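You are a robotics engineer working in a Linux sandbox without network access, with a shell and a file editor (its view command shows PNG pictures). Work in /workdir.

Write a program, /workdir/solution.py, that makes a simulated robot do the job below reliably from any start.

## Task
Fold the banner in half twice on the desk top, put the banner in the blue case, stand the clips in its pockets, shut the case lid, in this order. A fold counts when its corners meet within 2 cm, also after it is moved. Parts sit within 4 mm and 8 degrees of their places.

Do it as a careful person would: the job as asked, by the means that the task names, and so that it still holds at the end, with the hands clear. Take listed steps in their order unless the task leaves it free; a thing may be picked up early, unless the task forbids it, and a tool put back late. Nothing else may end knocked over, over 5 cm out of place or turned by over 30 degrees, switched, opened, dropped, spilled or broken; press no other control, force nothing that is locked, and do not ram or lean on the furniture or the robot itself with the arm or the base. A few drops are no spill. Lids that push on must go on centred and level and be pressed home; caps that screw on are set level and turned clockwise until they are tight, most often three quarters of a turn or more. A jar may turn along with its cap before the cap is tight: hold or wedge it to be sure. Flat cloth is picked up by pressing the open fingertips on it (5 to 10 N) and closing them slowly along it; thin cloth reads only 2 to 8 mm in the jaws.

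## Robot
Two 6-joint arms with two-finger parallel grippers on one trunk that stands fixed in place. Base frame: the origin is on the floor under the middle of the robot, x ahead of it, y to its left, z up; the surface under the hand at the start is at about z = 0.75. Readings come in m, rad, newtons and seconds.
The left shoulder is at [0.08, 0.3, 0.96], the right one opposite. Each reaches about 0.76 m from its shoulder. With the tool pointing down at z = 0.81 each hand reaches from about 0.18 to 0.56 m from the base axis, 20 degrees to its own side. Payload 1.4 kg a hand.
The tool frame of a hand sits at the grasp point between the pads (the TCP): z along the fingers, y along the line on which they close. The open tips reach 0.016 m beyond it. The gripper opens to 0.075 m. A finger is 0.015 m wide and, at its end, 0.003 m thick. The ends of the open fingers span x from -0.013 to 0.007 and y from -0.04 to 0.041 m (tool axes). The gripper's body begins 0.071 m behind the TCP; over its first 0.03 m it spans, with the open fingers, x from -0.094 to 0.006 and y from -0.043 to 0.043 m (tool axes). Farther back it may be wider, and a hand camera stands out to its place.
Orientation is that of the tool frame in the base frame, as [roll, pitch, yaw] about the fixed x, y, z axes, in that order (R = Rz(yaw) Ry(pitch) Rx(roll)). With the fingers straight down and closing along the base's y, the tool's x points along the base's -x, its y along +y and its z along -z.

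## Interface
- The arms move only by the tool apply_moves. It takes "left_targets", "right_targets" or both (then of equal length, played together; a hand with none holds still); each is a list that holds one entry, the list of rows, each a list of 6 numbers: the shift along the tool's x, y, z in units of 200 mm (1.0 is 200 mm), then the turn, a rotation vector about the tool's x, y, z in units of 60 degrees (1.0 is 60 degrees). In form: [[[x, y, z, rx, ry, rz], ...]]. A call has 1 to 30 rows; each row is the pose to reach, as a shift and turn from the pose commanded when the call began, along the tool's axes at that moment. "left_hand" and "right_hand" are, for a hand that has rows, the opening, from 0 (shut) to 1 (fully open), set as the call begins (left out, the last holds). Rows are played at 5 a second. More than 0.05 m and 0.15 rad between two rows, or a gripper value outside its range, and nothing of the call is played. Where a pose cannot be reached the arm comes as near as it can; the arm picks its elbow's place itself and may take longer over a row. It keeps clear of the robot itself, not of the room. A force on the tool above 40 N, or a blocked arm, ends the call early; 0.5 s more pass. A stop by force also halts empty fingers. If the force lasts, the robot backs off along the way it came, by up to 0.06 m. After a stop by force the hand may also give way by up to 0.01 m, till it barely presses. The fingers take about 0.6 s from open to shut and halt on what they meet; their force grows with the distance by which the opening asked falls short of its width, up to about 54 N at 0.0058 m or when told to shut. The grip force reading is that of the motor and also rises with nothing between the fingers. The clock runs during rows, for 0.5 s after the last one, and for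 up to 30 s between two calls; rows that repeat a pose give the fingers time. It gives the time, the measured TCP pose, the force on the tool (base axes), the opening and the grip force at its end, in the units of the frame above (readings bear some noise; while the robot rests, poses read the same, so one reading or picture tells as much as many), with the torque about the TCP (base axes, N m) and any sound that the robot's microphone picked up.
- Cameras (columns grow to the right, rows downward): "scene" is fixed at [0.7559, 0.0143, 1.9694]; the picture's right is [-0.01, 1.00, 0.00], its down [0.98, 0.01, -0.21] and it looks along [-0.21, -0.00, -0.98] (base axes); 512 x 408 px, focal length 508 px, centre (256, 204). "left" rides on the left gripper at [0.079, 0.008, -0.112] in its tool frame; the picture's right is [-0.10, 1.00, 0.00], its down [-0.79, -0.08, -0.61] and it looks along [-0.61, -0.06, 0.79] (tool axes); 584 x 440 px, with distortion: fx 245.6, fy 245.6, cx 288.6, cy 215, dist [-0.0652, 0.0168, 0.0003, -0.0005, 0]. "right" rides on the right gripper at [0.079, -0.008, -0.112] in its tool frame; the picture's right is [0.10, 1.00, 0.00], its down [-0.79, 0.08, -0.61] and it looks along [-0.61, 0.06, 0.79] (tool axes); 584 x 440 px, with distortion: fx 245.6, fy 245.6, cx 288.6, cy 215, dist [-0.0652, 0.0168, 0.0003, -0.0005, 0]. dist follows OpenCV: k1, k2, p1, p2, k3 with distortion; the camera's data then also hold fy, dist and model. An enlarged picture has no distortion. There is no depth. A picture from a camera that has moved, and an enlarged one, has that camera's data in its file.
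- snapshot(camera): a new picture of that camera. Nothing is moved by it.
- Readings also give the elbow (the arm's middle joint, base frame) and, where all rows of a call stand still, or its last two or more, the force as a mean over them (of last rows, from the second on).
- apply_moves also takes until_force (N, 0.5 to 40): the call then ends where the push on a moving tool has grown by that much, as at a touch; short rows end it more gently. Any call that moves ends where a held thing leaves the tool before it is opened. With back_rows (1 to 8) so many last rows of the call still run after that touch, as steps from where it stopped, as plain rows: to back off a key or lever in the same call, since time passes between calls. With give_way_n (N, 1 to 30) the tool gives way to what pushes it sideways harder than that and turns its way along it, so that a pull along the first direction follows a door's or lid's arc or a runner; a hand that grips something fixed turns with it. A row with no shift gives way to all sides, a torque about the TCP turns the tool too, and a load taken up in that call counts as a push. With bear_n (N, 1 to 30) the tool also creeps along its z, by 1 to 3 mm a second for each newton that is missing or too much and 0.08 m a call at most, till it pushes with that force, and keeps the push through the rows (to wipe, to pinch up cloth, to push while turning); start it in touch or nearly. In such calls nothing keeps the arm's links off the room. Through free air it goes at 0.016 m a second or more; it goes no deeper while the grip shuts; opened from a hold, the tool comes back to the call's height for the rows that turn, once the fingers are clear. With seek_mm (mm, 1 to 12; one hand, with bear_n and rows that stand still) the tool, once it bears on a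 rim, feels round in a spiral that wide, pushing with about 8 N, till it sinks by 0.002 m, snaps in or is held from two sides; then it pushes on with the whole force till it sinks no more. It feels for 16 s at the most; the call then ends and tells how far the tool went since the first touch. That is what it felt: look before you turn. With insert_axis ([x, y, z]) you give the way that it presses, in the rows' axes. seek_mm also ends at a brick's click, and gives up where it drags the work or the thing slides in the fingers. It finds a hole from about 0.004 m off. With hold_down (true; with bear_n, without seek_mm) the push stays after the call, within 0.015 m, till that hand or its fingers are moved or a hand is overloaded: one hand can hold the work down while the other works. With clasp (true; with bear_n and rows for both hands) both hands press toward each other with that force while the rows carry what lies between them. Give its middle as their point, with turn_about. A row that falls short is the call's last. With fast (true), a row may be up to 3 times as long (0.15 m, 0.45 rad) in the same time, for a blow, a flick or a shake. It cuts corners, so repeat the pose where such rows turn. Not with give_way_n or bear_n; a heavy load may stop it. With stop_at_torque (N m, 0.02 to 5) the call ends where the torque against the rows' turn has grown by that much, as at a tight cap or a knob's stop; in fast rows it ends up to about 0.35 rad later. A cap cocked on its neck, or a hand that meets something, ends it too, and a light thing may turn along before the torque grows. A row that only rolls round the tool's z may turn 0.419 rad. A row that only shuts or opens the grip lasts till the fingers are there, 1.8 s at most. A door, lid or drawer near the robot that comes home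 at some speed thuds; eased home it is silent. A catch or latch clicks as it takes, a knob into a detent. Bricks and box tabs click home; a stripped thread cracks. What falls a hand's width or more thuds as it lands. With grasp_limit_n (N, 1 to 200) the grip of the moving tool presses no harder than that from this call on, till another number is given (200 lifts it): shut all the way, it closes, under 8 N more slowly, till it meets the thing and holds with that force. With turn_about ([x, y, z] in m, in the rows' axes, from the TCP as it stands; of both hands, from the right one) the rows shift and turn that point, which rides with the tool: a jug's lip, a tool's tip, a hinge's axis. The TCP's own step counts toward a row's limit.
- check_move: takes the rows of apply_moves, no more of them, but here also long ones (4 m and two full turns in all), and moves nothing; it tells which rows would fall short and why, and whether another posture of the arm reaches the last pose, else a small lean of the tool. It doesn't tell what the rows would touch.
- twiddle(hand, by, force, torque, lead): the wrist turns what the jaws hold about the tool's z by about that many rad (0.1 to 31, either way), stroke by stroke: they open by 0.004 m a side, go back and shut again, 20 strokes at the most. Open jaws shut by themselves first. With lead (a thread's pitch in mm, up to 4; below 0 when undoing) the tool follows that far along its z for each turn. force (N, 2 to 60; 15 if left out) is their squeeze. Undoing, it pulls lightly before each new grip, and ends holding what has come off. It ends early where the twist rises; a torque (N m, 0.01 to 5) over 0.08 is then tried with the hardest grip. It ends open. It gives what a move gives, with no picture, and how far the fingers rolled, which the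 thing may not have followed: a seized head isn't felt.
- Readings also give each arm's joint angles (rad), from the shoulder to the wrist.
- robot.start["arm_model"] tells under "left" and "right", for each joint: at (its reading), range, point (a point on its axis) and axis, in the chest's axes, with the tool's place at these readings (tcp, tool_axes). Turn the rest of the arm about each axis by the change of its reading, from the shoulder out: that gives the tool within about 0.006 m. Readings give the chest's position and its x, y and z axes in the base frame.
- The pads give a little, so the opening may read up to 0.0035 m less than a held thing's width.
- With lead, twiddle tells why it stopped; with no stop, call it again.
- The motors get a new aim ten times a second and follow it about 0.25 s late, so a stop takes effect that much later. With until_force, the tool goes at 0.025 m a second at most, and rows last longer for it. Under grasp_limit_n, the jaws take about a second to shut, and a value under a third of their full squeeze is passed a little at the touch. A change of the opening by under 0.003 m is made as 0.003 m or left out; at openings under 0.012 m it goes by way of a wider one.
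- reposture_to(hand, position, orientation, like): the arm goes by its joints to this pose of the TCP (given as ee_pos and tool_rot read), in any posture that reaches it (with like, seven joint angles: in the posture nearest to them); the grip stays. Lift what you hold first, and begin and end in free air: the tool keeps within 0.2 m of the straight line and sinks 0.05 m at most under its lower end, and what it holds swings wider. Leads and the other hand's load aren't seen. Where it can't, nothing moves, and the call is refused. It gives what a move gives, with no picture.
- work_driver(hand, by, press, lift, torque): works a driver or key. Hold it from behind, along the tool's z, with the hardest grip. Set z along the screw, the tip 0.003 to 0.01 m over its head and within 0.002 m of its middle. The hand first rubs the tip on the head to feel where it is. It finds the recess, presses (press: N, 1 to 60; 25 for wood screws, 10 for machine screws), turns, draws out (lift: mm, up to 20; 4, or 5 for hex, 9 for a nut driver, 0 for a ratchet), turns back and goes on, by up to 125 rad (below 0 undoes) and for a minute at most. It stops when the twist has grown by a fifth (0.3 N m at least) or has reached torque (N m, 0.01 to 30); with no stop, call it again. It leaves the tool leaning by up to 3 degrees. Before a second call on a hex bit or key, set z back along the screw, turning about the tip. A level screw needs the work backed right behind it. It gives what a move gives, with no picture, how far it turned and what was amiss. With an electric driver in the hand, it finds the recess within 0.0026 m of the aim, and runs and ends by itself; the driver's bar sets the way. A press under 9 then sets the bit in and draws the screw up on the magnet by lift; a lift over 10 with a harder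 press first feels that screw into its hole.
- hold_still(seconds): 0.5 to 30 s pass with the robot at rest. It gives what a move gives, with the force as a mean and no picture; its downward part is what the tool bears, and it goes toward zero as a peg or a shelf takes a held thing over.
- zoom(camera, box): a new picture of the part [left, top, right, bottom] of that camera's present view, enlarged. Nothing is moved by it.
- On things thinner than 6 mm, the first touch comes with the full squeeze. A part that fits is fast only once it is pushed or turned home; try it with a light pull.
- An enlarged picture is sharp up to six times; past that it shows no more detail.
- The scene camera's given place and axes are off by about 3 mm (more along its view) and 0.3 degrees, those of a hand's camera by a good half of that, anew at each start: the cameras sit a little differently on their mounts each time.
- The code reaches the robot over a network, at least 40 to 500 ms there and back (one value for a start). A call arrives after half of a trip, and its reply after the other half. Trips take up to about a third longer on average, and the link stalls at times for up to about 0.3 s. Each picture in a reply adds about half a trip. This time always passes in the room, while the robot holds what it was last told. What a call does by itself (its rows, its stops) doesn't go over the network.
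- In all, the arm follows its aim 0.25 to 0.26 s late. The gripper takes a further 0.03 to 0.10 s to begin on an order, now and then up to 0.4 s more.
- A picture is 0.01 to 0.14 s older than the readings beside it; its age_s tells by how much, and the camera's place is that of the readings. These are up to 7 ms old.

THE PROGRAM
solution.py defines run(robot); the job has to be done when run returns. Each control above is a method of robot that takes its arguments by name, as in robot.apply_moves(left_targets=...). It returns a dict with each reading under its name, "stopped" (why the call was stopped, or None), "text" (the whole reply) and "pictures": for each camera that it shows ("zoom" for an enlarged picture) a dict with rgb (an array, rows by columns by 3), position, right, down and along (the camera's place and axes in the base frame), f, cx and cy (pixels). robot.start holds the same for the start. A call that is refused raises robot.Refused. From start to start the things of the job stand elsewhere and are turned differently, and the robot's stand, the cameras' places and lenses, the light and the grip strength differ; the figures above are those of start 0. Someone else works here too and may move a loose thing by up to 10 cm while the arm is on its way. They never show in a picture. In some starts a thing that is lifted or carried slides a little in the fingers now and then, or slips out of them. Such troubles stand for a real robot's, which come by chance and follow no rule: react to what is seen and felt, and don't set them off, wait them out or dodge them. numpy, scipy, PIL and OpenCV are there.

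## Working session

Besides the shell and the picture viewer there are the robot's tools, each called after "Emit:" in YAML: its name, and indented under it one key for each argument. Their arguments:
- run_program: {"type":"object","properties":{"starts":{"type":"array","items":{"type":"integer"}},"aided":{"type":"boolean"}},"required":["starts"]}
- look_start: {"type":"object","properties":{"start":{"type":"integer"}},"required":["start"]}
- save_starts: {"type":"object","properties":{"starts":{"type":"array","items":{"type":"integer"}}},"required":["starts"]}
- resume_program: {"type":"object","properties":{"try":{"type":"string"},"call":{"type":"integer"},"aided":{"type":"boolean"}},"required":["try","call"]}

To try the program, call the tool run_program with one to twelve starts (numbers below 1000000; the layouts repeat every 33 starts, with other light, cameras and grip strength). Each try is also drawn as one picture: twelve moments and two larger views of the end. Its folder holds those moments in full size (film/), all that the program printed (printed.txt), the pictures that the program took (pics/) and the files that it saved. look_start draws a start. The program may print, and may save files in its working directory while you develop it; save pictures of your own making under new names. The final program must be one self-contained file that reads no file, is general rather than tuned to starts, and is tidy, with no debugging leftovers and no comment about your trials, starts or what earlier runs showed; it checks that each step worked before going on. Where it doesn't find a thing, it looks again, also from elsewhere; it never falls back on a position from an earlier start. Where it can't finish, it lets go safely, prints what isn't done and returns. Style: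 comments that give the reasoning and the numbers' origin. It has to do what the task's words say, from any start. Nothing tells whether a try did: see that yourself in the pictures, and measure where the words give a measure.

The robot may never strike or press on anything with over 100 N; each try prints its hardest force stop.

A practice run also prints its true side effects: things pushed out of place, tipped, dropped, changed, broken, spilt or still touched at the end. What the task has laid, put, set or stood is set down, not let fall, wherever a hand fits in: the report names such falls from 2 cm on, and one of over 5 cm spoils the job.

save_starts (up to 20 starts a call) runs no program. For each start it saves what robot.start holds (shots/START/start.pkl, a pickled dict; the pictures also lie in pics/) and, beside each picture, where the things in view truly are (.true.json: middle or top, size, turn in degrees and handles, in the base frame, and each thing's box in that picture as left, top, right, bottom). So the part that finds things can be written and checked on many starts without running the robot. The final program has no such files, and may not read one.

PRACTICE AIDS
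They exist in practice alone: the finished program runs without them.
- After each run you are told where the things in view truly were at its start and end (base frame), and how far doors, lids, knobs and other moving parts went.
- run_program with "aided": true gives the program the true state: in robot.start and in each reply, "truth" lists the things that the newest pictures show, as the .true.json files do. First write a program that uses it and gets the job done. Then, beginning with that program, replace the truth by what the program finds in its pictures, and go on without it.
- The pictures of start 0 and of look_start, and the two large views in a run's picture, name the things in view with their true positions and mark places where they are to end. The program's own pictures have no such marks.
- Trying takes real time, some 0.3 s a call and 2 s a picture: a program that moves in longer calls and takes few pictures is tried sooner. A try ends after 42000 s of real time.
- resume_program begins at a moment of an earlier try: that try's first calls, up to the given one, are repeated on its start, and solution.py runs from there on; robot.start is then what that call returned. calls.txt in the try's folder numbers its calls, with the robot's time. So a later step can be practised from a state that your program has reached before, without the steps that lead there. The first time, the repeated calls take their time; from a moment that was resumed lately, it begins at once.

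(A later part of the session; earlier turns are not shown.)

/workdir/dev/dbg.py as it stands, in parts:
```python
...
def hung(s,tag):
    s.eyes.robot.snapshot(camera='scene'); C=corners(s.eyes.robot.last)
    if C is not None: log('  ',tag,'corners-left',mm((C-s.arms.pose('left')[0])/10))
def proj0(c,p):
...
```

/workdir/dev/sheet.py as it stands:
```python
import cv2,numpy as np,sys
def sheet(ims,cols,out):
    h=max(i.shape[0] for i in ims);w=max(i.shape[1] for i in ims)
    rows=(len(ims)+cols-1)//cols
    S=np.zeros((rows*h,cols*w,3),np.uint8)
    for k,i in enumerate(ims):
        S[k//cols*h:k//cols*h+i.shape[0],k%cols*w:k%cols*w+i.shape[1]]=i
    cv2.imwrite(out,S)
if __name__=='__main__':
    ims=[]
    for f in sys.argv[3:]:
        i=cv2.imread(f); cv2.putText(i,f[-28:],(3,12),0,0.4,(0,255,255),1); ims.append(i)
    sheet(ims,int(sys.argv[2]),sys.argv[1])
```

```bash
cd /workdir && for n in 4 6; do echo "== $n"; awk '/checkpoint clips/{f=1} f' runs/020_start$n/log.txt | grep -vE "\] (cal|gap|checkpoint|case|clips \[)" | grep -vE "^\s+(~|\^)" | cut -c1-150 | head -$((n==4?60:32)); done
```

```text
== 4
[318.1|1887] clips at case []
[321.1|1894] sight l [-4,8] 6 foot -3 1.0
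[323.6|1900] pick l [367,279] yaw 6 tilt 0.0 twist 0.0 off [-1,0,-2]
[329.4|1922] put l [363,-16] off [-3,-5,-3] [-1.3, 0.4, 4.0]
[337.6|1944] sight r [3,-8] 30 foot -2 0.97
[340.1|1949] pick r [366,-23] yaw 30 tilt 0 twist 0.0 off [-1,0,0]
[346.1|1971]   case from hand [0,0,-1] [-0.2 -0.2  0. ] 0.83
[346.1|1971]   seat [-1.7  0.5 31.1] [ 0.2  0.4 -1. ] 1.0 off [ 0.8 -3.7 46. ]
[346.1|1971]     true [0,-2,51] -90.0 1 ([0.485, -0.465], -90.0) F [-1.2, 0.2, 1.7]
[349.0|1982]   case from hand [2,2,-1] [-0.2 -0.5  0.2] 0.8
[349.0|1982]   seat [-2.2  0.8 30.4] [-0.   0.3 -0.6] 1.0 off [-1.9  3.3 18.1]
[349.0|1982]     true [0,3,23] -91.0 11 ([0.485, -0.465], -90.0) F [0.4, 0.9, 1.9]
[355.7|2008]   case from hand [0,0,0] [ 0.3 -0.3 -0.1] 0.89
[355.7|2008]   seat [-3.   1.  30.1] [-0.3 -4.6 -0.4] 0.92 off [-3.   1.4  6.3]
[355.7|2008]     true [-3,4,11] -91.0 3 ([0.485, -0.465], -90.0) F [1.1, -2.5, 9.2]
[359.7|2022]   case from hand [2,1,-2] [-0.4 -0.5  0.3] 0.85
[359.7|2022]   seat [-2.3  0.7 30.5] [ 0.  -4.4 -0.7] 1.0 off [-3.5  4.3 16.1]
[359.7|2022]     true [-1,3,21] -91.0 15 ([0.485, -0.465], -90.0) F [0.7, 0.3, 2.1]
[366.2|2048]   case from hand [1,1,0] [ 0.3 -0.2 -0.1] 0.82
[366.2|2048]   seat [-1.8  0.8 30.8] [-0.1 -2.2 -0.6] 0.95 off [-2.4  3.7  7.7]
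[366.2|2048]     true [-3,4,12] -91.0 8 ([0.485, -0.465], -90.0) F [1.1, -2.8, 8.9]
[370.2|2064]   case from hand [2,2,-1] [-0.2 -0.5  0.3] 0.82
[370.2|2064]   seat [-2.3  0.6 31.4] [-0.2 -2.5 -0.8] 1.0 off [-4.7  3.3 14.8]
[370.2|2064]     true [-3,2,19] -91.0 13 ([0.485, -0.465], -90.0) F [-1.9, 1.9, 1.8]
[376.7|2094]   case from hand [0,0,0] [ 0.3 -0.2 -0.1] 0.86
[376.7|2094]   seat [ 1.3  0.2 22.3] [-0.4 -2.1 -2.5] 0.81 off [ 0.6  3.1 11.9]
[376.7|2094]     true [1,1,8] -91.0 6 ([0.485, -0.465], -90.0) F [1.6, -3.9, 5.1]
[380.7|2112]   case from hand [2,1,-2] [-0.3 -0.5  0.3] 0.75
[380.7|2112]   seat [-2.   1.  30.5] [-0.1 -2.2 -0.6] 0.93 off [-3.5  1.4  7.3]
[380.7|2112]     true [-1,1,12] -92.0 13 ([0.485, -0.465], -90.0) F [0.1, 0.6, 1.7]
[387.4|2144]   case from hand [0,1,-1] [ 0.3 -0.3 -0.1] 0.82
[387.4|2144]   seat [-1.6  0.9 30.8] [-0.2 -1.6 -0.6] 0.92 off [-1.4  2.7  6.7]
[387.4|2144]     true [-2,3,12] -91.0 5 ([0.485, -0.465], -90.0) F [1.3, -3.2, 8.4]
[392.9|2165] put r [363,-256] off [-3,0,-4] [0.0, 0.8, 5.5]
[397.5|2180] clips at case [('[-30,209]', 7, np.float64(0.95))]
[400.5|2188] sight r [1,0] 9 foot -4 1.0
[403.1|2194] pick r [359,-256] yaw 9 tilt 0 twist 0.0 off [-2,-1,-3]
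[408.7|2214]   case from hand [0,2,-1] [-0.2 -0.2  0.3] 0.86
[408.7|2214]   seat [-4.   1.3 29.6] [-0.7  0.4 -0.3] 0.92 off [-0.8 -3.7 44. ]
[408.7|2214]     true [-1,-2,50] -90.0 1 ([0.485, -0.465], -90.0) F [-0.9, -0.1, 2.5]
[411.5|2225]   case from hand [2,1,-1] [-0.2 -0.5  0.2] 0.89
[411.5|2225]   seat [-4.1  1.1 29.1] [-0.4 -0.3 -0.2] 1.0 off [-3.4  2.4 17.9]
[411.5|2225]     true [-1,2,23] -91.0 12 ([0.485, -0.465], -90.0) F [0.3, 1.8, 1.9]
[418.2|2252]   case from hand [0,0,0] [ 0.2 -0.3 -0. ] 0.84
[418.2|2252]   seat [-4.7  0.8 28.4] [-0.4 -8.1 -0.1] 1.0 off [-1.8  1.5  6.7]
[418.2|2252]     true [-2,4,11] -91.0 3 ([0.485, -0.465], -90.0) F [2.2, -2.5, 8.0]
[422.4|2269]   case from hand [1,2,-3] [-0.9 -0.5  0.6] 0.9
[422.4|2269]   seat [-4.9  1.2 29.1] [-0.5 -5.6 -0.6] 0.93 off [-4.6  3.4 13.9]
[422.4|2269]     true [-2,2,20] -91.0 18 ([0.485, -0.465], -90.0) F [-0.3, 0.6, 2.1]
[429.1|2297]   case from hand [1,1,0] [ 0.3 -0.2 -0.1] 0.81
[429.1|2297]   seat [-1.6  0.2 26.4] [-0.8 -5.1 -2.7] 0.77 off [0.9 4.9 5.8]
[429.1|2297]     true [1,2,7] -92.0 9 ([0.485, -0.465], -90.0) F [2.7, -3.7, 5.4]
[433.2|2314]   case from hand [2,1,-2] [-0.6 -0.5  0.3] 0.83
[433.2|2314]   seat [-4.2  0.4 29.6] [-0.7 -4.7 -0.5] 0.98 off [-5.   0.5 10.1]
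[433.2|2314]     true [-3,-1,15] -94.0 16 ([0.485, -0.465], -90.0) F [0.7, 0.2, 1.8]
[439.8|2345]   case from hand [1,0,0] [ 0.2 -0.1 -0.2] 0.81
[439.8|2346]   seat [-0.8  0.4 25.4] [-0.5 -4.6 -2.6] 0.77 off [0.6 3.5 7. ]
[439.8|2346]     true [1,1,8] -91.0 7 ([0.485, -0.465], -90.0) F [1.8, -3.7, 4.8]
[443.9|2361]   case from hand [2,2,-2] [-0.5 -0.4  0.4] 0.83
[443.9|2361]   seat [-4.3  1.1 28.2] [-0.9 -5.  -0.6] 0.95 off [-5.9  1.6 11.5]
== 6
[344.5|2311] clips at case []
[349.4|2321] sight l [-2,-2] 138 foot -2 1.0
[352.7|2329] pick l [325,476] yaw -42 tilt 0.0 twist 3.1 off [0,0,0]
[359.5|2352] put l [311,-49] off [-6,-1,-2] [-1.0, -0.8, 4.0]
[369.5|2381] sight r [-4,3] 51 foot 1 0.99
[373.0|2390] pick r [307,-47] yaw 51 tilt 0 twist 0.0 off [1,-1,0]
[377.9|2412]   case from hand [0,1,0] [0.3 0.1 0.1] 0.87
[377.9|2412]   seat [-2.2  0.1 31.9] [ 0.1 -1.4 -0.9] 1.0 off [-3.5  1.4 46.7]
[377.9|2412]     true [-3,0,51] 90.0 0 ([0.435, -0.265], -90.0) F [0.2, 0.4, 2.4]
[381.5|2425]   case from hand [0,0,-1] [ 0.3 -0.1 -0.2] 0.86
[381.5|2425]   seat [-2.7  0.  32.6] [-0.  -1.4 -0.7] 1.0 off [-5.4 -1.9 15.1]
[381.5|2425]     true [-3,-1,19] 89.0 12 ([0.435, -0.265], -90.0) F [0.2, -0.4, 2.0]
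[383.9|2436]     true [-2,-1,11] 90.0 12 ([0.435, -0.265], -90.0) F [-0.6, 1.2, 8.4]
[385.6|2446]     true [-1,-1,11] 91.0 13 ([0.435, -0.265], -90.0) F [-4.8, 1.0, 6.8]
[387.4|2456]     true [-1,-1,11] 90.0 14 ([0.435, -0.265], -90.0) F [-1.0, -1.1, 6.6]
[392.1|2481]   case from hand [-1,1,-1] [0.3 0.2 0.2] 0.8
[392.1|2481]   seat [-2.9  0.1 32. ] [ 0.2 -2.6 -0.7] 1.0 off [-3.1 -1.5  6.1]
[392.1|2481]     true [-3,-3,11] 90.0 2 ([0.435, -0.265], -90.0) F [1.8, 1.6, 10.7]
[396.9|2499]   case from hand [0,0,-1] [ 0.2 -0.2 -0.2] 0.89
[396.9|2499]   seat [-2.9  0.1 32.1] [ 0.2 -1.5 -0.4] 1.0 off [-5.7 -2.4 16.5]
[396.9|2499]     true [-3,-1,20] 90.0 12 ([0.435, -0.265], -90.0) F [0.7, -0.7, 1.9]
[399.4|2509]     true [0,-2,11] 91.0 12 ([0.435, -0.265], -90.0) F [0.0, 1.5, 7.0]
[401.2|2518]     true [0,-2,11] 91.0 14 ([0.435, -0.265], -90.0) F [-3.9, 0.8, 6.5]
[403.1|2527]     true [0,-2,11] 90.0 14 ([0.435, -0.265], -90.0) F [-0.7, -1.6, 6.9]
[407.9|2552]   case from hand [-1,1,0] [0.2 0.3 0.2] 0.79
[407.9|2552]   seat [-2.8  0.  32.5] [ 0.1 -1.7 -0.9] 1.0 off [-2.2 -2.9  5.9]
[407.9|2552]     true [-2,-4,11] 90.0 2 ([0.435, -0.265], -90.0) F [2.5, 1.2, 10.9]
[412.5|2575]   case from hand [0,0,-1] [ 0.3 -0.2 -0.2] 0.87
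[412.5|2575]   seat [-2.9  0.1 32.4] [ 0.  -1.8 -0.5] 1.0 off [-5.2 -2.1 16.2]
[412.5|2575]     true [-3,-2,20] 89.0 12 ([0.435, -0.265], -90.0) F [0.7, -0.5, 2.4]
[414.9|2587]     true [-2,-3,11] 90.0 12 ([0.435, -0.265], -90.0) F [0.1, 0.0, 6.7]
[416.7|2597]     true [-2,-3,11] 91.0 14 ([0.435, -0.265], -90.0) F [-4.6, 0.9, 5.6]
```

```bash
cd /workdir && for n in 4 5 6 ; do echo "== $n"; awk '/checkpoint clips/{exit} 1' runs/020_start$n/log.txt | grep -vE "^\[[0-9.|]*\] (cal|case|clips|sight|gap|put|checkpoint|pick| *single|ROUND)" | grep -E "^\[" | sed -E 's/^\[([0-9]+)[0-9.|]*\]/\1/; s/STOP apply_moves stopped in/STOP/; s/; the commanded.*//; s/corners-left//' | cut -c1-135; done
```

```text
== 4
72   ban  [[384,37,26],[457,-7,0],[636,-19,1],[621,103,2]] 0.25 66 [89,179,123,247]
82 pinch l [384,36] ang 19 yaw -13 tilt 0.0 askew 90  press -3,1,-5 shut -11,1,-4 up -2,2,22 gap 0.0089
93   ban  [[403,249,219],[440,235,1],[404,-16,24],[457,155,1]] 0.22 243 [222,255,180,243]
103 pinch r [446,-19] ang 146 yaw 16 tilt 0.0 askew 0  press 1,-3,-0 shut 16,-9,1 up 20,-1,18 gap 0.0022
109 taut 406 held 0.5
114    shaken  [[-2,1,0],[0,-12,-21],[-4,-39,1],[5,-27,-15]]
122   ban  [[596,215,1],[408,77,1],[577,-255,6],[487,-86,1]] 0.59 28 [233,373,192,320]
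132 pinch l [593,212] ang 95 yaw 18 tilt 0.3 askew 0  press -0,3,-4 shut 20,13,-4 up 20,1,16 gap 0.0111
132 pinch r [410,75] ang 98 yaw 72 tilt 0.1 askew 10  press 2,8,5 shut 25,12,2 up 16,-3,16 gap 0.0016
137 taut 215 held 0.3
142    shaken  [[1,1,-5],[0,-23,-1],[1,-24,-41],[2,3,-40]]
151   ban  [[628,133,16],[603,-119,13],[306,-149,1],[315,142,1]] 0.73 36 [253,299,291,313]
151 edge [312,142] [304,-148] off -9 bends 5 missing [6,4]
160 pinch l [316,139] ang 100 yaw 41 tilt 0.0 askew 0  press -3,-2,-2 shut 12,-3,-4 up 26,2,28 gap 0.0016
160 pinch r [309,-148] ang 92 yaw -44 tilt 0.0 askew 0  press -2,3,-0 shut 29,3,-1 up 27,-1,29 gap 0.0
165 STOP row 1 (right hand): the held thing left the tool
167 STOP row 1 (right hand): the held thing left the tool
170 pinch r [309,-148] ang 92 yaw -44 tilt 0.0 askew 0  press -4,2,-1 shut 34,3,-1 up 38,-0,31 gap 0.0016
177 taut 269 held 0.3
182    shaken  [[4,-2,-41],[4,-29,-38],[0,-29,1],[1,-1,-1]]
191   ban  [[335,126,1],[354,-145,1],[581,-148,26],[601,125,11]] 0.78 26 [272,228,274,266]
199 STOP row 2 (left hand): the held thing left the tool
201 pinch l [339,125] ang 90 yaw 45 tilt 0.0 askew 0  press -7,-5,-4 shut 24,-6,-4 up 14,-2,18 gap 0.0
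201 pinch r [355,-160] ang 132 yaw -25 tilt 0.0 askew 0  press 0,1,-1 shut 20,-1,-1 up 22,-0,27 gap 0.0
207 STOP row 1 (left hand): the held thing left the tool
210 pinch l [339,125] ang 90 yaw 45 tilt 0.0 askew 0  press -1,-0,-3 shut 19,-0,-5 up 34,1,26 gap 0.0016
210 pinch r [355,-160] ang 132 yaw -25 tilt 0.0 askew 0  press -1,1,-1 shut 33,-2,-2 up 37,-2,28 gap 0.0019
218 taut 271 held 0.3
223    shaken  [[0,0,-1],[0,-27,-1],[1,-34,-36],[4,-6,-40]]
232   ban  [[586,135,20],[582,-143,1],[385,-202,8],[342,83,2]] 0.75 21 [279,206,288,250]
232 edge [341,83] [382,-207] off -7 bends 5 missing [3,7]
241 STOP row 2 (left hand): the held thing left the tool
242 pinch l [343,82] ang 92 yaw -125 tilt 0.0 askew 0  press 0,0,-2 shut -13,2,-3 up 24,3,27 gap 0.0
242 pinch r [387,-202] ang 104 yaw -34 tilt 0.0 askew 0  press 1,0,-0 shut 24,-6,-2 up 24,-0,25 gap 0.0
247 STOP row 1 (left hand): the held thing left the tool
252 pinch l [343,82] ang 92 yaw -125 tilt 0.0 askew 0  press -1,-0,-2 shut 41,-0,-4 up 34,0,27 gap 0.0022
252 pinch r [387,-202] ang 104 yaw -34 tilt 0.0 askew 0  press -1,0,-1 shut 39,-5,-2 up 33,-2,30 gap 0.0016
259 taut 267 held 0.3
264    shaken  [[0,1,-40],[4,-27,-39],[-1,-27,0],[1,-1,-1]]
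275   ban  [[322,164,1],[342,-109,1],[615,-133,8],[627,124,11]] 0.74 20 [274,274,257,308]
284 STOP row 2 (left hand): the held thing left the tool
285 pinch l [325,163] ang 89 yaw 40 tilt 0.0 askew 0  press -1,-2,-3 shut 0,-3,-4 up 27,4,28 gap 0.0
285 pinch r [324,-105] ang 128 yaw 114 tilt 0.0 askew 0  press -1,2,-0 shut 6,-2,-2 up 27,-1,29 gap 0.0
291 STOP row 1 (right hand): the held thing left the tool
295 pinch l [325,163] ang 89 yaw 40 tilt 0.0 askew 0  press -1,-1,-3 shut 34,1,-5 up 38,3,29 gap 0.0016
295 pinch r [324,-105] ang 128 yaw 114 tilt 0.0 askew 0  press -2,-0,-0 shut 33,-1,-1 up 41,-1,30 gap 0.0019
303 taut 266 held 0.3
308    shaken  [[1,-1,-1],[0,-27,-1],[-1,-30,-40],[4,-3,-39]]
== 5
69   ban  [[430,-28,29],[504,-56,2],[670,-58,1],[693,71,1]] 0.32 61 [84,166,131,282]
82 pinch l [433,-27] ang 33 yaw -6 tilt 0.1 askew 80  press 0,-2,3 shut 5,6,2 up 5,-1,17 gap 0.0017
95   ban  [[398,240,220],[425,202,71],[420,-22,1],[435,153,1]] 0.22 240 [156,235,176,239]
106 pinch r [453,-29] ang 129 yaw 14 tilt 0.0 askew 0  press 3,-11,-0 shut 13,-14,1 up 17,8,17 gap 0.002
113 taut 398 held 0.4
119    shaken  [[-2,0,1],[3,-5,-11],[-2,-39,-3],[6,-27,-16]]
128   ban  [[658,224,1],[564,129,1],[576,-209,1],[562,-80,4]] 0.36 43 [134,338,130,319]
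139 pinch l [647,220] ang 94 yaw 2 tilt 0.5 askew 0  press -1,12,3 shut 13,21,4 up 20,3,18 gap 0.0017
152   ban  [[427,257,162],[397,161,10],[451,-42,1],[462,52,1]] 0.29 195 [182,210,95,263]
163 pinch r [442,-41] ang 128 yaw 19 tilt 0.0 askew 0  press -1,-2,-1 shut 13,-3,-0 up 19,3,16 gap 0.0102
170 taut 375 held 0.4
175    shaken  [[4,0,-3],[3,-4,-23],[-1,-42,-17],[5,-33,-8]]
185   ban  [[652,177,1],[431,136,1],[490,-245,2],[603,-162,1]] 0.73 29 [225,386,140,343]
196 pinch l [630,191] ang 74 yaw 3 tilt 0.4 askew 0  press -2,3,34 shut 18,0,27 up 21,-4,66 gap 0.0
196 pinch r [430,155] ang 130 yaw 35 tilt 0.7 askew 0  press 24,-2,106 shut 51,-4,97 up 78,-13,130 gap 0.0
208 pinch l [630,191] ang 74 yaw 3 tilt 0.4 askew 0  press 3,4,37 shut 17,14,32 up 24,21,109 gap 0.0
208 pinch r [430,155] ang 130 yaw 35 tilt 0.7 askew 0  press 12,1,107 shut 41,3,108 up 98,-5,149 gap 0.0007
291   ban  [[664,173,1],[431,136,1],[490,-245,2],[603,-162,1]] 0.74 26 [236,386,140,341]
302 pinch l [635,191] ang 90 yaw -5 tilt 0.4 askew 0  press -2,2,49 shut 15,10,58 up 13,18,112 gap 0.0
313 pinch l [635,191] ang 90 yaw -5 tilt 0.4 askew 0  press -2,-4,44 shut 29,3,56 up 27,26,127 gap 0.0
389   ban  [[664,173,1],[431,136,1],[490,-245,2],[603,-162,1]] 0.74 26 [236,386,140,341]
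400 pinch l [635,191] ang 92 yaw -4 tilt 0.4 askew 0  press -2,-0,47 shut 14,10,60 up 12,23,121 gap 0.0
410 pinch l [635,191] ang 92 yaw -4 tilt 0.4 askew 0  press -0,-1,47 shut 30,4,56 up 21,15,99 gap 0.0
487   ban  [[664,173,1],[431,136,1],[490,-245,2],[603,-162,1]] 0.74 26 [236,386,140,341]
498 pinch l [636,191] ang 88 yaw -4 tilt 0.4 askew 0  press -2,1,47 shut 16,3,50 up 14,20,110 gap 0.0
509 pinch l [636,191] ang 88 yaw -4 tilt 0.4 askew 0  press 0,0,51 shut 31,9,64 up 21,11,92 gap 0.0007
521   ban  [[664,173,1],[431,136,1],[490,-245,2],[603,-162,1]] 0.74 26 [236,386,140,341]
528 ands)
== 6
64   ban  [[461,215,1],[523,143,2],[676,110,1],[687,161,4]] 0.29 61 [95,157,52,232]
75 pinch l [466,223] ang 76 yaw 77 tilt 0.0 askew 0  press 0,0,-2 shut 30,-0,-3 up 23,-1,24 gap 0.0017
88   ban  [[358,307,175],[340,236,2],[332,-68,1],[405,118,1]] 0.29 191 [188,304,200,261]
98 pinch r [332,-60] ang 89 yaw 24 tilt 0.0 askew 0  press 1,1,3 shut 13,-2,3 up 20,-1,23 gap 0.0017
108 taut 480 held 0.5
113    shaken  [[1,1,-3],[6,-14,-23],[3,-46,-1],[5,-31,-19]]
123   ban  [[518,443,1],[353,264,1],[534,-44,5],[386,117,2]] 0.49 24 [243,357,219,352]
135 pinch l [514,448] ang 121 yaw -7 tilt 0.0 askew 0  press -1,1,-1 shut 5,2,-1 up 19,0,18 gap 0.0
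135 pinch r [342,288] ang 132 yaw 69 tilt 0.7 askew 0  press -4,4,16 shut 19,21,16 up 19,4,19 gap 0.0018
145 pinch l [514,448] ang 121 yaw -7 tilt 0.0 askew 0  press -1,-0,-0 shut 15,4,-1 up 27,-1,16 gap 0.0019
153 taut 213 held 0.3
158    shaken  [[1,-1,-1],[-1,-23,-3],[-1,-22,-39],[1,5,-35]]
169   ban  [[564,136,3],[537,-110,4],[292,-95,1],[337,187,2]] 0.62 30 [247,245,286,233]
169 edge [333,195] [289,-90] off -12 bends 4 missing [5,4]
178 STOP row 1 (right hand): the force on the tool passed its limit at 40 N (the readings are from after the stop)
181 pinch l [336,191] ang 103 yaw 36 tilt 0.0 askew 0  press -2,-2,-1 shut -4,-2,-0 up 9,-5,22 gap 0.0
181 pinch r [293,-87] ang 96 yaw 128 tilt 0.0 askew 0  press -3,1,2 shut 8,-3,3 up 8,1,23 gap 0.0
191 pinch l [336,191] ang 103 yaw 36 tilt 0.0 askew 0  press -8,-4,-3 shut 17,-3,-3 up 19,-3,22 gap 0.0022
191 pinch r [293,-87] ang 96 yaw 128 tilt 0.0 askew 0  press 1,1,1 shut 35,-5,2 up 15,-3,20 gap 0.0017
199 taut 247 held 0.3
204    shaken  [[7,7,-34],[5,-19,-39],[1,-26,-1],[1,-1,-1]]
215   ban  [[364,228,1],[313,-5,1],[537,-95,13],[535,169,1]] 0.67 27 [239,242,264,181]
227 pinch l [352,247] ang 116 yaw 32 tilt 0.0 askew 0  press -8,-6,-2 shut 16,-1,-2 up 11,-3,23 gap 0.0014
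227 pinch r [309,-14] ang 135 yaw 139 tilt 0.0 askew 0  press -4,2,3 shut 19,-2,3 up 8,-1,19 gap 0.0017
235 taut 254 held 0.3
241    shaken  [[1,-1,-1],[2,-24,0],[2,-27,-40],[5,0,-38]]
251   ban  [[547,175,10],[539,-73,16],[294,-80,1],[310,176,1]] 0.68 29 [248,246,256,237]
262 STOP row 2 (right hand): the held thing left the tool
264 pinch l [293,194] ang 177 yaw 48 tilt 0.0 askew 0  press -11,-4,-3 shut 20,-6,-2 up 8,-3,23 gap 0.0019
264 pinch r [282,-75] ang 84 yaw 132 tilt 0.0 askew 0  press -3,-0,2 shut 33,-5,3 up 8,-3,24 gap 0.0
274 pinch r [282,-75] ang 84 yaw 132 tilt 0.0 askew 0  press -3,1,3 shut 39,-5,2 up 35,-0,30 gap 0.0022
282 taut 254 held 0.3
287    shaken  [[4,3,-36],[3,-23,-37],[1,-27,-2],[2,-1,-2]]
298   ban  [[331,200,1],[306,-44,1],[520,-90,2],[547,181,2]] 0.7 29 [245,219,272,217]
309 pinch l [324,213] ang 93 yaw 46 tilt 0.0 askew 0  press -2,-2,-1 shut 23,-2,-2 up 26,4,30 gap 0.0019
309 pinch r [305,-54] ang 138 yaw -40 tilt 0.0 askew 0  press 0,4,3 shut -18,6,1 up 18,2,26 gap 0.0
319 pinch r [305,-54] ang 138 yaw -40 tilt 0.0 askew 0  press -3,1,2 shut 33,3,3 up 39,-0,31 gap 0.0017
328 taut 247 held 0.3
333    shaken  [[1,-1,-1],[-2,-25,-1],[2,-27,-37],[1,1,-38]]
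```

```bash
cd /workdir && ls runs/020_start5 | tr '\n' ' '; echo; awk '$0~/ (18[5-9]|19[0-7])\.[0-9]/' runs/020_start5/calls.txt | cut -c1-260 | head -20; head -5 runs/020_start5/calls.txt | cut -c1-300
```

```text
calls.txt ck_cal.pkl film film.png log.txt pics printed.txt solution.py view01.jpg view02.jpg view03.jpg view04.jpg view05.jpg view06.jpg view07.jpg view08.jpg view09.jpg 
103 185.8 s apply_moves
104 186.1 s zoom
105 189.7 s apply_moves
106 190.7 s apply_moves
107 191.9 s apply_moves
108 193.5 s apply_moves
109 195.4 s apply_moves
110 196.8 s apply_moves
111 197.2 s snapshot
112 197.7 s snapshot
1 2.1 s apply_moves
2 2.5 s snapshot
3 3.2 s zoom
4 3.8 s zoom
5 6.0 s apply_moves
```

```bash
cd /workdir && cat dev/views.sh dev/ps.py; python3 dev/sheet.py v/a.png 5 runs/020_start4/view0[3-7].jpg runs/020_start6/view0[3-7].jpg runs/020_start0/view0[3489].jpg; python3 -c "
import cv2; a=cv2.imread('/workdir/v/a.png'); print(a.shape); cv2.imwrite('/workdir/v/a.png',cv2.resize(a,None,fx=2000/a.shape[1],fy=2000/a.shape[1],interpolation=cv2.INTER_AREA))"
```

```text
#!/bin/bash
# one row per start of the last batch (or batch $2): view*.jpg, scaled to width $1
cd /workdir; python3 - "$@" <<'P'
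import glob,sys,cv2,numpy as np,os
w=int(sys.argv[1]) if len(sys.argv)>1 else 300
B=sys.argv[2] if len(sys.argv)>2 else sorted(os.listdir('runs'))[-1].split('_')[0]
pat=sys.argv[3] if len(sys.argv)>3 else 'view*.jpg'
rows=[]
for R in sorted(glob.glob(f'runs/{B}*')):
    ims=[cv2.imread(f) for f in sorted(glob.glob(R+'/'+pat))]
    if not ims: continue
    h=int(w*ims[0].shape[0]/ims[0].shape[1]); ims=[cv2.resize(i,(w,h),interpolation=cv2.INTER_AREA) for i in ims]
    n=max(1,2400//w)
    for k in range(0,len(ims),n):
        r=np.hstack(ims[k:k+n]); cv2.putText(r,R[5:],(3,14),0,0.5,(0,255,255),1); rows.append(r)
W=max(r.shape[1] for r in rows)
cv2.imwrite('v/a.png',np.vstack([np.pad(r,((0,2),(0,W-r.shape[1]),(0,0))) for r in rows]))
P
"""ps.py RUN COLS W pattern-list(indices or suffix): contact sheet of a run's pictures -> v/a.png"""
import sys,glob,cv2,numpy as np,os,re
R=sys.argv[1]; cols=int(sys.argv[2]); W=int(sys.argv[3])
if R=='last': R=sorted(os.listdir('/workdir/runs'))[-1]
fs=[]
for r in R.split(','):
    al=sorted(glob.glob(f'/workdir/runs/{r}/pics/*.png'),key=lambda f:int(os.path.basename(f).split('_')[0]))
    for a in sys.argv[4:]:
        m=re.fullmatch(r'(\d+)-(\d+)(\w*)',a)
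        if m: fs+=[f for f in al if int(m[1])<=int(os.path.basename(f).split('_')[0])<=int(m[2]) and m[3] in f.split('/')[-1]]
        elif a.isdigit(): fs+=[f for f in al if int(os.path.basename(f).split('_')[0])==int(a)]
        else: fs+=[f for f in al if re.search(a,os.path.basename(f))]
H=int(W*0.77); ims=[]
for f in fs:
    i=cv2.imread(f)
    if os.environ.get('CROP') and i.shape[1]==584: i=i[110:400,100:480]
    i=cv2.resize(i,(W,H),interpolation=cv2.INTER_AREA); cv2.putText(i,f.split('/')[-3][4:]*(',' in R)+' '+os.path.basename(f)[:-4],(3,12),0,0.45,(0,255,255),1); ims.append(i)
ims+=[ims[0]*0]*(-len(ims)%cols)
cv2.imwrite('/workdir/v/a.png',np.vstack([np.hstack(ims[k:k+cols]) for k in range(0,len(ims),cols)])); print(len(fs))
(1710, 3700, 3)
```

View /workdir/v/a.png

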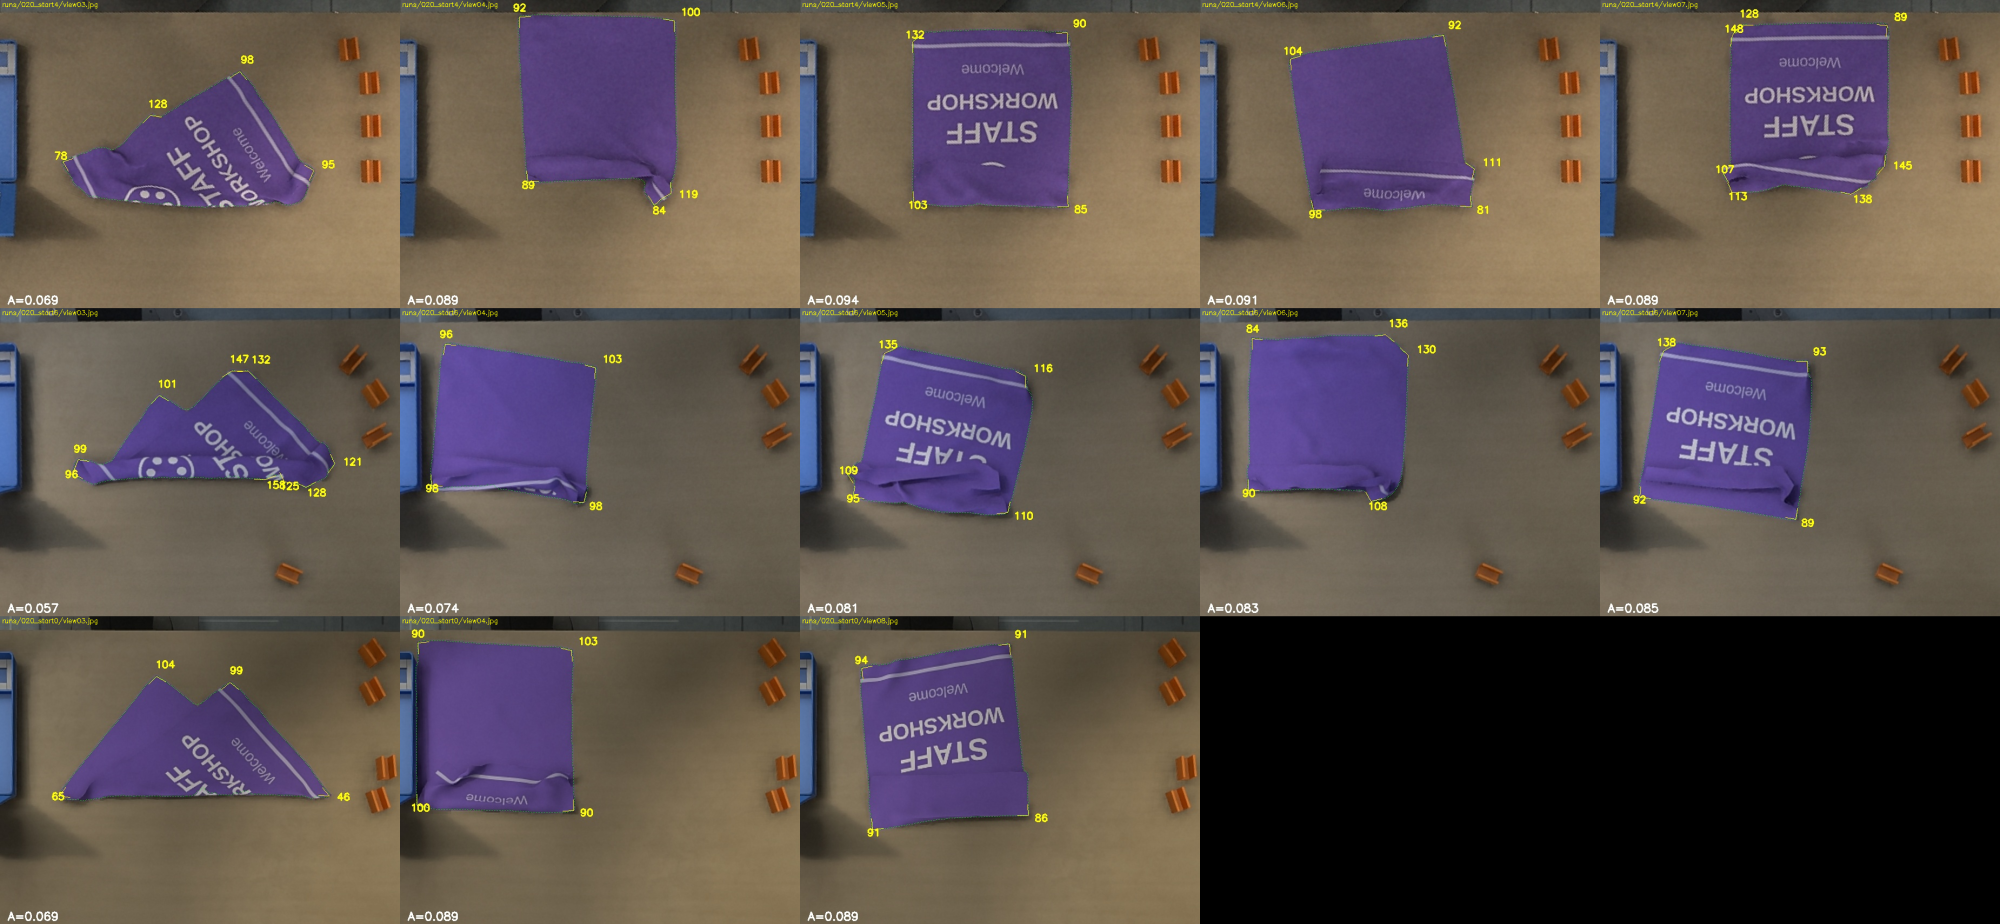

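```bash
cd /workdir && ls runs/020_start4/pics | grep -E "png" | sed -n 28,75p | tr '\n' ' '; CROP=1 python3 dev/ps.py 020_start4 6 330 90-190left 90-190right
```

```text
093_right.png 101_scene.png 106_zoom.png 114_left.png 115_right.png 122_scene.png 127_zoom.png 135_left.png 136_right.png 145_right.png 154_scene.png 158_zoom.png 166_left.png 167_right.png 176_left.png 177_right.png 187_scene.png 191_zoom.png 199_left.png 200_right.png 209_left.png 210_right.png 219_scene.png 223_zoom.png 231_left.png 232_right.png 241_left.png 242_right.png 251_scene.png 255_zoom.png 256_zoom.png 257_zoom.png 258_zoom.png 260_left.png 271_right.png 277_right.png 279_right.png 281_right.png 284_right.png 287_right.png 290_right.png 292_right.png 295_right.png 298_right.png 304_zoom.png 305_zoom.png 306_zoom.png 308_right.png 10
```

View /workdir/v/a.png

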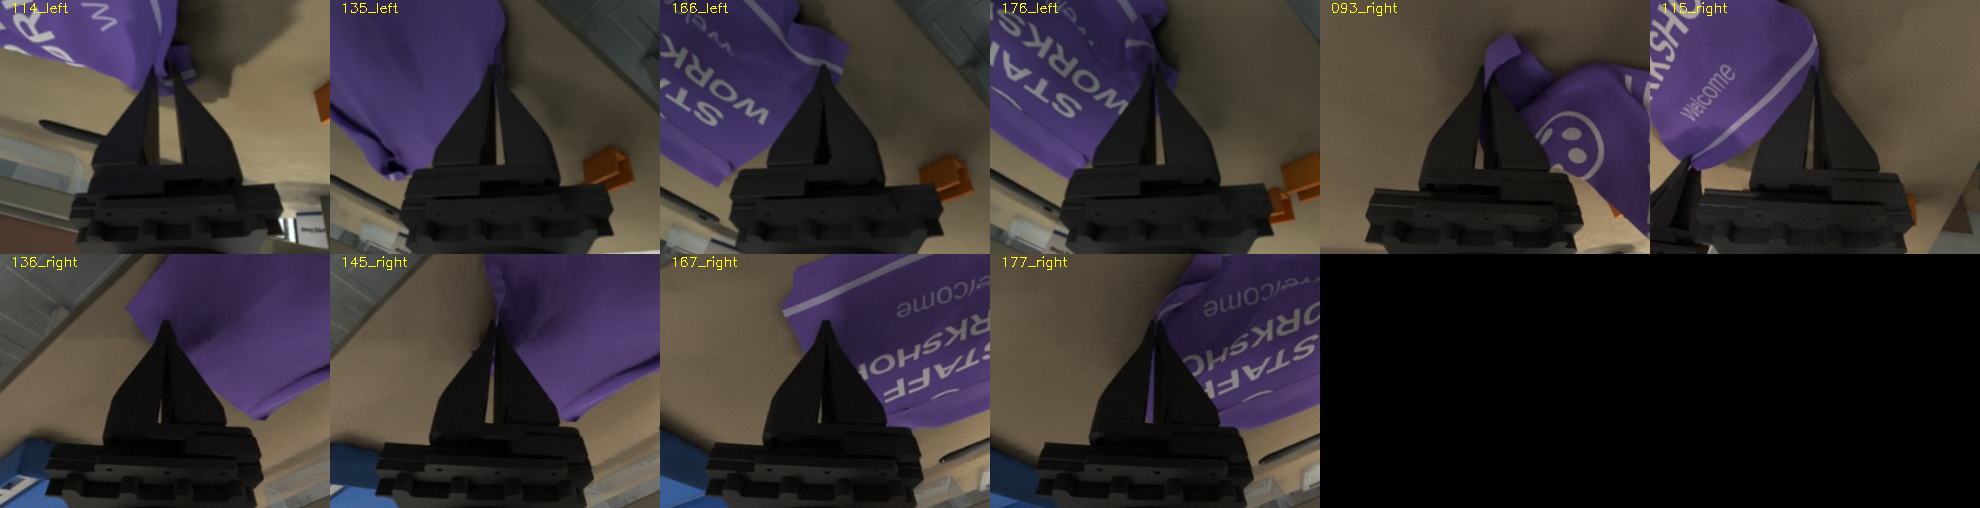

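```bash
cd /workdir && for n in 10 13 16 22 24 ; do echo "== $n"; cat runs/020_start$n/log.txt | grep -vE "^\[[0-9.|]*\] (cal|case|clips|sight|gap|put|checkpoint|pick| *single|ROUND)" | grep -E "^\[" | sed -E 's/^\[([0-9]+)[0-9.|]*\]/\1/; s/STOP apply_moves stopped in/STOP/; s/; the commanded.*//; s/corners-left//' | cut -c1-125; done; grep -rhE "fell short|as near|not reach|commanded pose" runs/*/log.txt runs/*/printed.txt | sed -E 's/^\[[0-9.|]*\]//; s/[0-9.]+/N/g' | cut -c1-220 | sort | uniq -c | sort -rn | head
```

```text
== 10
92   ban  [[450,269,19],[518,205,1],[685,155,12],[597,251,43]] 0.23 84 [95,175,134,150]
105 pinch l [608,110] ang 73 yaw 4 tilt 0.4 askew 0  press -5,-14,3 shut 9,-22,5 up 17,2,14 gap 0.0018
118   ban  [[464,117,6],[369,125,3],[465,314,127],[496,176,9]] 0.2 193 [95,246,184,67]
130 pinch r [418,116] ang 125 yaw -7 tilt 0.4 askew 0  press 2,-1,4 shut 32,-13,8 up 27,-4,33 gap 0.0014
136 taut 331 held 0.4
142    shaken  [[3,-35,-18],[-7,-12,-21],[4,4,-6],[2,-20,-18]]
153   ban  [[485,-38,4],[426,239,9],[653,287,1],[508,121,1]] 0.4 57 [283,232,220,161]
164 pinch l [419,238] ang 88 yaw 49 tilt 0.0 askew 0  press -1,0,-2 shut 21,3,-2 up 24,1,25 gap 0.0015
178   ban  [[466,186,1],[431,306,178],[481,143,1],[395,-47,1]] 0.34 201 [217,246,209,244]
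189 pinch r [354,-50] ang 87 yaw -35 tilt 0.0 askew 0  press -1,1,-0 shut 30,-3,0 up 25,0,27 gap 0.0022
198 taut 456 held 0.5
204    shaken  [[3,-15,-24],[2,1,-2],[13,-32,-16],[11,-45,0]]
215   ban  [[356,274,1],[577,455,3],[550,112,1],[626,-5,1]] 0.66 32 [286,344,140,388]
229 pinch l [567,452] ang 110 yaw -7 tilt 0.2 askew 0  press -6,8,1 shut 7,12,1 up 17,6,28 gap 0.0018
229 pinch r [351,273] ang 94 yaw 88 tilt 0.7 askew 0  press 4,5,10 shut 26,14,9 up 19,0,17 gap 0.0018
237 taut 248 held 0.3
243    shaken  [[1,-25,-2],[2,0,-2],[3,2,-37],[-1,-25,-39]]
254   ban  [[594,-87,22],[577,176,2],[368,194,1],[345,-96,1]] 0.69 29 [264,210,291,250]
254 edge [360,191] [340,-92] off -16 bends 3 missing [2,0]
254 Traceback (most recent call last):
== 13
63   ban  [[463,358,18],[511,295,1],[641,271,1],[550,270,51]] 0.23 80 [81,132,104,128]
75 pinch l [471,357] ang 33 yaw -29 tilt 0.0 askew 90  press -0,-0,2 shut -15,-1,1 up -6,-2,20 gap 0.0075
87   ban  [[328,442,215],[351,476,95],[319,352,14],[420,387,1]] 0.19 238 [127,152,108,239]
94   ban  [[407,339,28],[459,386,15],[318,356,16],[441,354,0]] 0.2 70 [71,144,124,47]
103 STOP row 1 (left hand): the force on the tool passed its limit at 40 N (the readings are from after the stop)
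105 pinch l [295,367] ang 83 yaw -71 tilt 0.0 askew 0  press -5,1,-2 shut 11,4,2 up 23,-2,25 gap 0.0024
118   ban  [[387,159,1],[276,222,5],[362,455,196],[270,376,16]] 0.27 196 [128,313,217,247]
129 pinch r [394,157] ang 122 yaw 14 tilt 0.4 askew 0  press -1,1,5 shut 26,-18,6 up 16,-8,19 gap 0.0017
137 taut 430 held 0.5
142    shaken  [[-1,-43,-2],[0,-29,-26],[1,1,0],[-4,-10,-16]]
153   ban  [[508,92,18],[274,230,4],[526,538,11],[358,431,5]] 0.54 26 [272,398,199,371]
162 STOP row 1 (left hand): the force on the tool passed its limit at 43 N (the readings are from after the stop)
165 pinch l [278,231] ang 96 yaw -78 tilt 0.0 askew 0  press -9,1,-0 shut -11,2,1 up 15,-1,23 gap 0.0112
165 pinch r [524,100] ang 61 yaw 32 tilt 0.5 askew 30  press -0,-2,6 shut -2,-10,8 up 20,-2,24 gap 0.002
183 taut 539 held 0.5
183 Traceback (most recent call last):
== 16
57   ban  [[430,-39,10],[481,-119,2],[619,-169,1],[628,-154,29]] 0.3 58 [95,147,33,230]
68 pinch l [422,-46] ang 46 yaw -13 tilt 0.1 askew 80  press 1,0,4 shut -3,1,2 up 6,-4,15 gap 0.0018
80   ban  [[357,243,198],[337,138,1],[358,-118,1],[359,110,1]] 0.33 213 [224,257,228,238]
89 pinch r [338,-121] ang 70 yaw 16 tilt 0.0 askew 0  press -1,1,-5 shut 17,-4,-4 up 23,-6,26 gap 0.0009
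98 taut 462 held 0.5
103    shaken  [[0,0,0],[1,-12,-23],[2,-47,-7],[6,-30,-18]]
112   ban  [[562,169,7],[329,1,1],[517,-333,1],[448,-169,1]] 0.69 16 [287,383,178,357]
122 pinch l [551,163] ang 75 yaw -13 tilt 0.1 askew 0  press -2,-8,4 shut 16,-0,3 up 18,-1,42 gap 0.0
122 pinch r [319,-3] ang 100 yaw 87 tilt 0.0 askew 0  press 19,12,65 shut 38,7,66 up 69,-66,104 gap 0.0
133 pinch l [551,163] ang 75 yaw -13 tilt 0.1 askew 0  press 0,-0,5 shut 26,6,5 up 26,-4,40 gap 0.0015
133 pinch r [319,-3] ang 100 yaw 87 tilt 0.0 askew 0  press 19,12,66 shut 43,6,63 up 74,-74,105 gap 0.0006
147 taut 527 held 0.5
147 Traceback (most recent call last):
== 22
91   ban  [[449,252,14],[527,222,1],[679,235,1],[529,251,46]] 0.2 84 [85,153,157,86]
101 pinch l [461,247] ang 59 yaw -81 tilt 0.0 askew 0  press 2,2,-3 shut 33,3,-2 up 21,2,25 gap 0.0116
114   ban  [[397,333,216],[457,158,31],[369,11,1],[430,117,0]] 0.24 216 [262,174,122,307]
123 pinch r [393,-11] ang 84 yaw 22 tilt 0.0 askew 0  press 1,1,2 shut 15,-5,3 up 23,2,22 gap 0.0023
130 taut 434 held 0.5
135    shaken  [[-1,-1,0],[6,-25,-3],[-1,-41,-4],[5,-36,-10]]
144   ban  [[575,437,21],[636,179,13],[553,9,1],[571,89,1]] 0.35 33 [265,190,82,349]
155 pinch l [476,140] ang 119 yaw -79 tilt 0.2 askew 0  press -1,1,-1 shut 30,-4,-2 up 23,-3,27 gap 0.0017
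155 pinch r [597,9] ang 110 yaw 22 tilt 0.6 askew 10  press 1,-3,7 shut 14,-18,8 up 19,0,19 gap 0.0026
159 taut 176 held 0.3
162    shaken  [[1,11,-16],[7,-1,-13],[0,-16,-2],[7,-19,-12]]
167   ban  [[495,325,1],[521,160,5],[479,31,1],[580,57,20]] 0.24 62 [167,136,106,282]
177 pinch l [499,322] ang 37 yaw -85 tilt 0.0 askew 90  press 16,-15,110 shut 15,-12,121 up 32,101,161 gap 0.0
187 pinch l [499,322] ang 37 yaw -85 tilt 0.0 askew 90  press 17,-15,91 shut 15,-12,106 up 32,86,149 gap 0.0003
189   ban  [[495,325,1],[521,160,5],[479,31,1],[580,57,20]] 0.24 62 [167,136,106,282]
200 pinch l [499,322] ang 36 yaw -84 tilt 0.0 askew 90  press 21,-13,102 shut 21,-11,114 up 27,107,158 gap 0.0
211 pinch l [499,322] ang 36 yaw -84 tilt 0.0 askew 90  press 23,-12,84 shut 18,-10,100 up 28,92,145 gap 0.0
213   ban  [[495,325,1],[521,160,5],[479,31,1],[580,57,20]] 0.24 62 [167,136,106,282]
221 ands)
== 24
84   ban  [[354,311,26],[390,231,2],[498,137,1],[498,192,1]] 0.26 64 [91,143,55,188]
93 pinch l [364,297] ang 80 yaw 49 tilt 0.0 askew 0  press -0,-2,-1 shut 24,1,-1 up 26,2,27 gap 0.0004
99 STOP row 1 (left hand): the held thing left the tool
103 pinch l [364,297] ang 80 yaw 49 tilt 0.0 askew 0  press 2,-1,-1 shut 39,4,0 up 33,3,25 gap 0.0007
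114   ban  [[313,400,197],[327,313,1],[344,18,1],[287,151,1]] 0.31 200 [215,295,145,318]
120 STOP row 1 (right hand): the held thing left the tool
124 pinch r [352,26] ang 86 yaw -8 tilt 0.0 askew 10  press -1,0,1 shut 30,-3,2 up 23,0,25 gap 0.0017
131 taut 468 held 0.5
136    shaken  [[0,0,0],[6,-15,-20],[10,-46,0],[5,-31,-22]]
145   ban  [[445,536,1],[338,358,1],[512,72,12],[316,199,5]] 0.54 25 [208,335,234,361]
155 pinch l [325,204] ang 97 yaw -74 tilt 0.0 askew 0  press -9,0,-1 shut 20,3,-1 up 21,-4,27 gap 0.0
155 pinch r [519,79] ang 90 yaw 6 tilt 0.5 askew 20  press -2,4,6 shut 24,-19,7 up 14,3,8 gap 0.0016
164 pinch l [325,204] ang 97 yaw -74 tilt 0.0 askew 0  press -8,4,-1 shut 16,4,-1 up 21,2,24 gap 0.0017
168 taut 149 held 0.3
170    shaken  [[-1,1,-39],[0,-17,-40],[-1,-14,-1],[-1,-1,0]]
180   ban  [[266,334,20],[265,63,8],[471,74,6],[502,244,36]] 0.59 42 [271,206,175,253]
180 edge [251,334] [257,57] off -23 bends 13 missing [8,2]
189 pinch l [264,335] ang 93 yaw 27 tilt 0.0 askew 0  press 0,-4,0 shut 14,-3,-1 up 22,6,34 gap 0.0016
189 pinch r [261,57] ang 90 yaw 137 tilt 0.0 askew 0  press 10,-0,15 shut 31,-1,16 up 23,-2,56 gap 0.0022
194 taut 237 held 0.3
199    shaken  [[0,0,0],[2,-22,-1],[20,-28,-22],[23,-8,-22]]
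205   ban  [[184,357,-92],[207,88,-163],[424,3,5],[481,211,1]] 0.59 27 [279,287,216,344]
208 ands)
     15  STOP apply_moves stopped in row N (right hand): the held thing left the tool; the commanded pose is now the measured one
     14  STOP apply_moves stopped in row N (right hand): the force on the tool passed its limit at N N (the readings are from after the stop); the commanded pose is now the measured one
     14  STOP apply_moves stopped in row N (left hand): the held thing left the tool; the commanded pose is now the measured one
      2  STOP apply_moves stopped in row N (left hand): the force on the tool passed its limit at N N (the readings are from after the stop); the commanded pose is now the measured one
      1  up l [N N N] err [N N N] [N N N] F [-N, -N, -N] gap N stopped in row N (left hand): the held thing left the tool; the commanded pose is now the 
      1  dragged l [N  N N] err [N N N] [N N N] F [N, -N, N] gap N stopped in row N (left hand): the held thing left the tool; the commanded pose is now the
      1  down l [N N N] err [N N N] [N N N] F [N, -N, N] gap N stopped in row N (left hand): the force on the tool passed its limit at N N (the readings are from after the stop); the commanded pose is now the measured one
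      1  arc r [ N -N  N] err [N N N] [N N N] F [N, N, -N] gap N stopped in row N (right hand): the held thing left the tool; the commanded pose is now th
      1  arc r [ N -N  N] err [N N N] [N N N] F [N, -N, N] gap N stopped in row N (right hand): the held thing left the tool; the commanded pose is now the
      1  arc r [ N -N  N ] err [N N N] [N N N] F [N, -N, -N] gap N stopped in row N (right hand): the held thing left the tool; the commanded pose is now th
```

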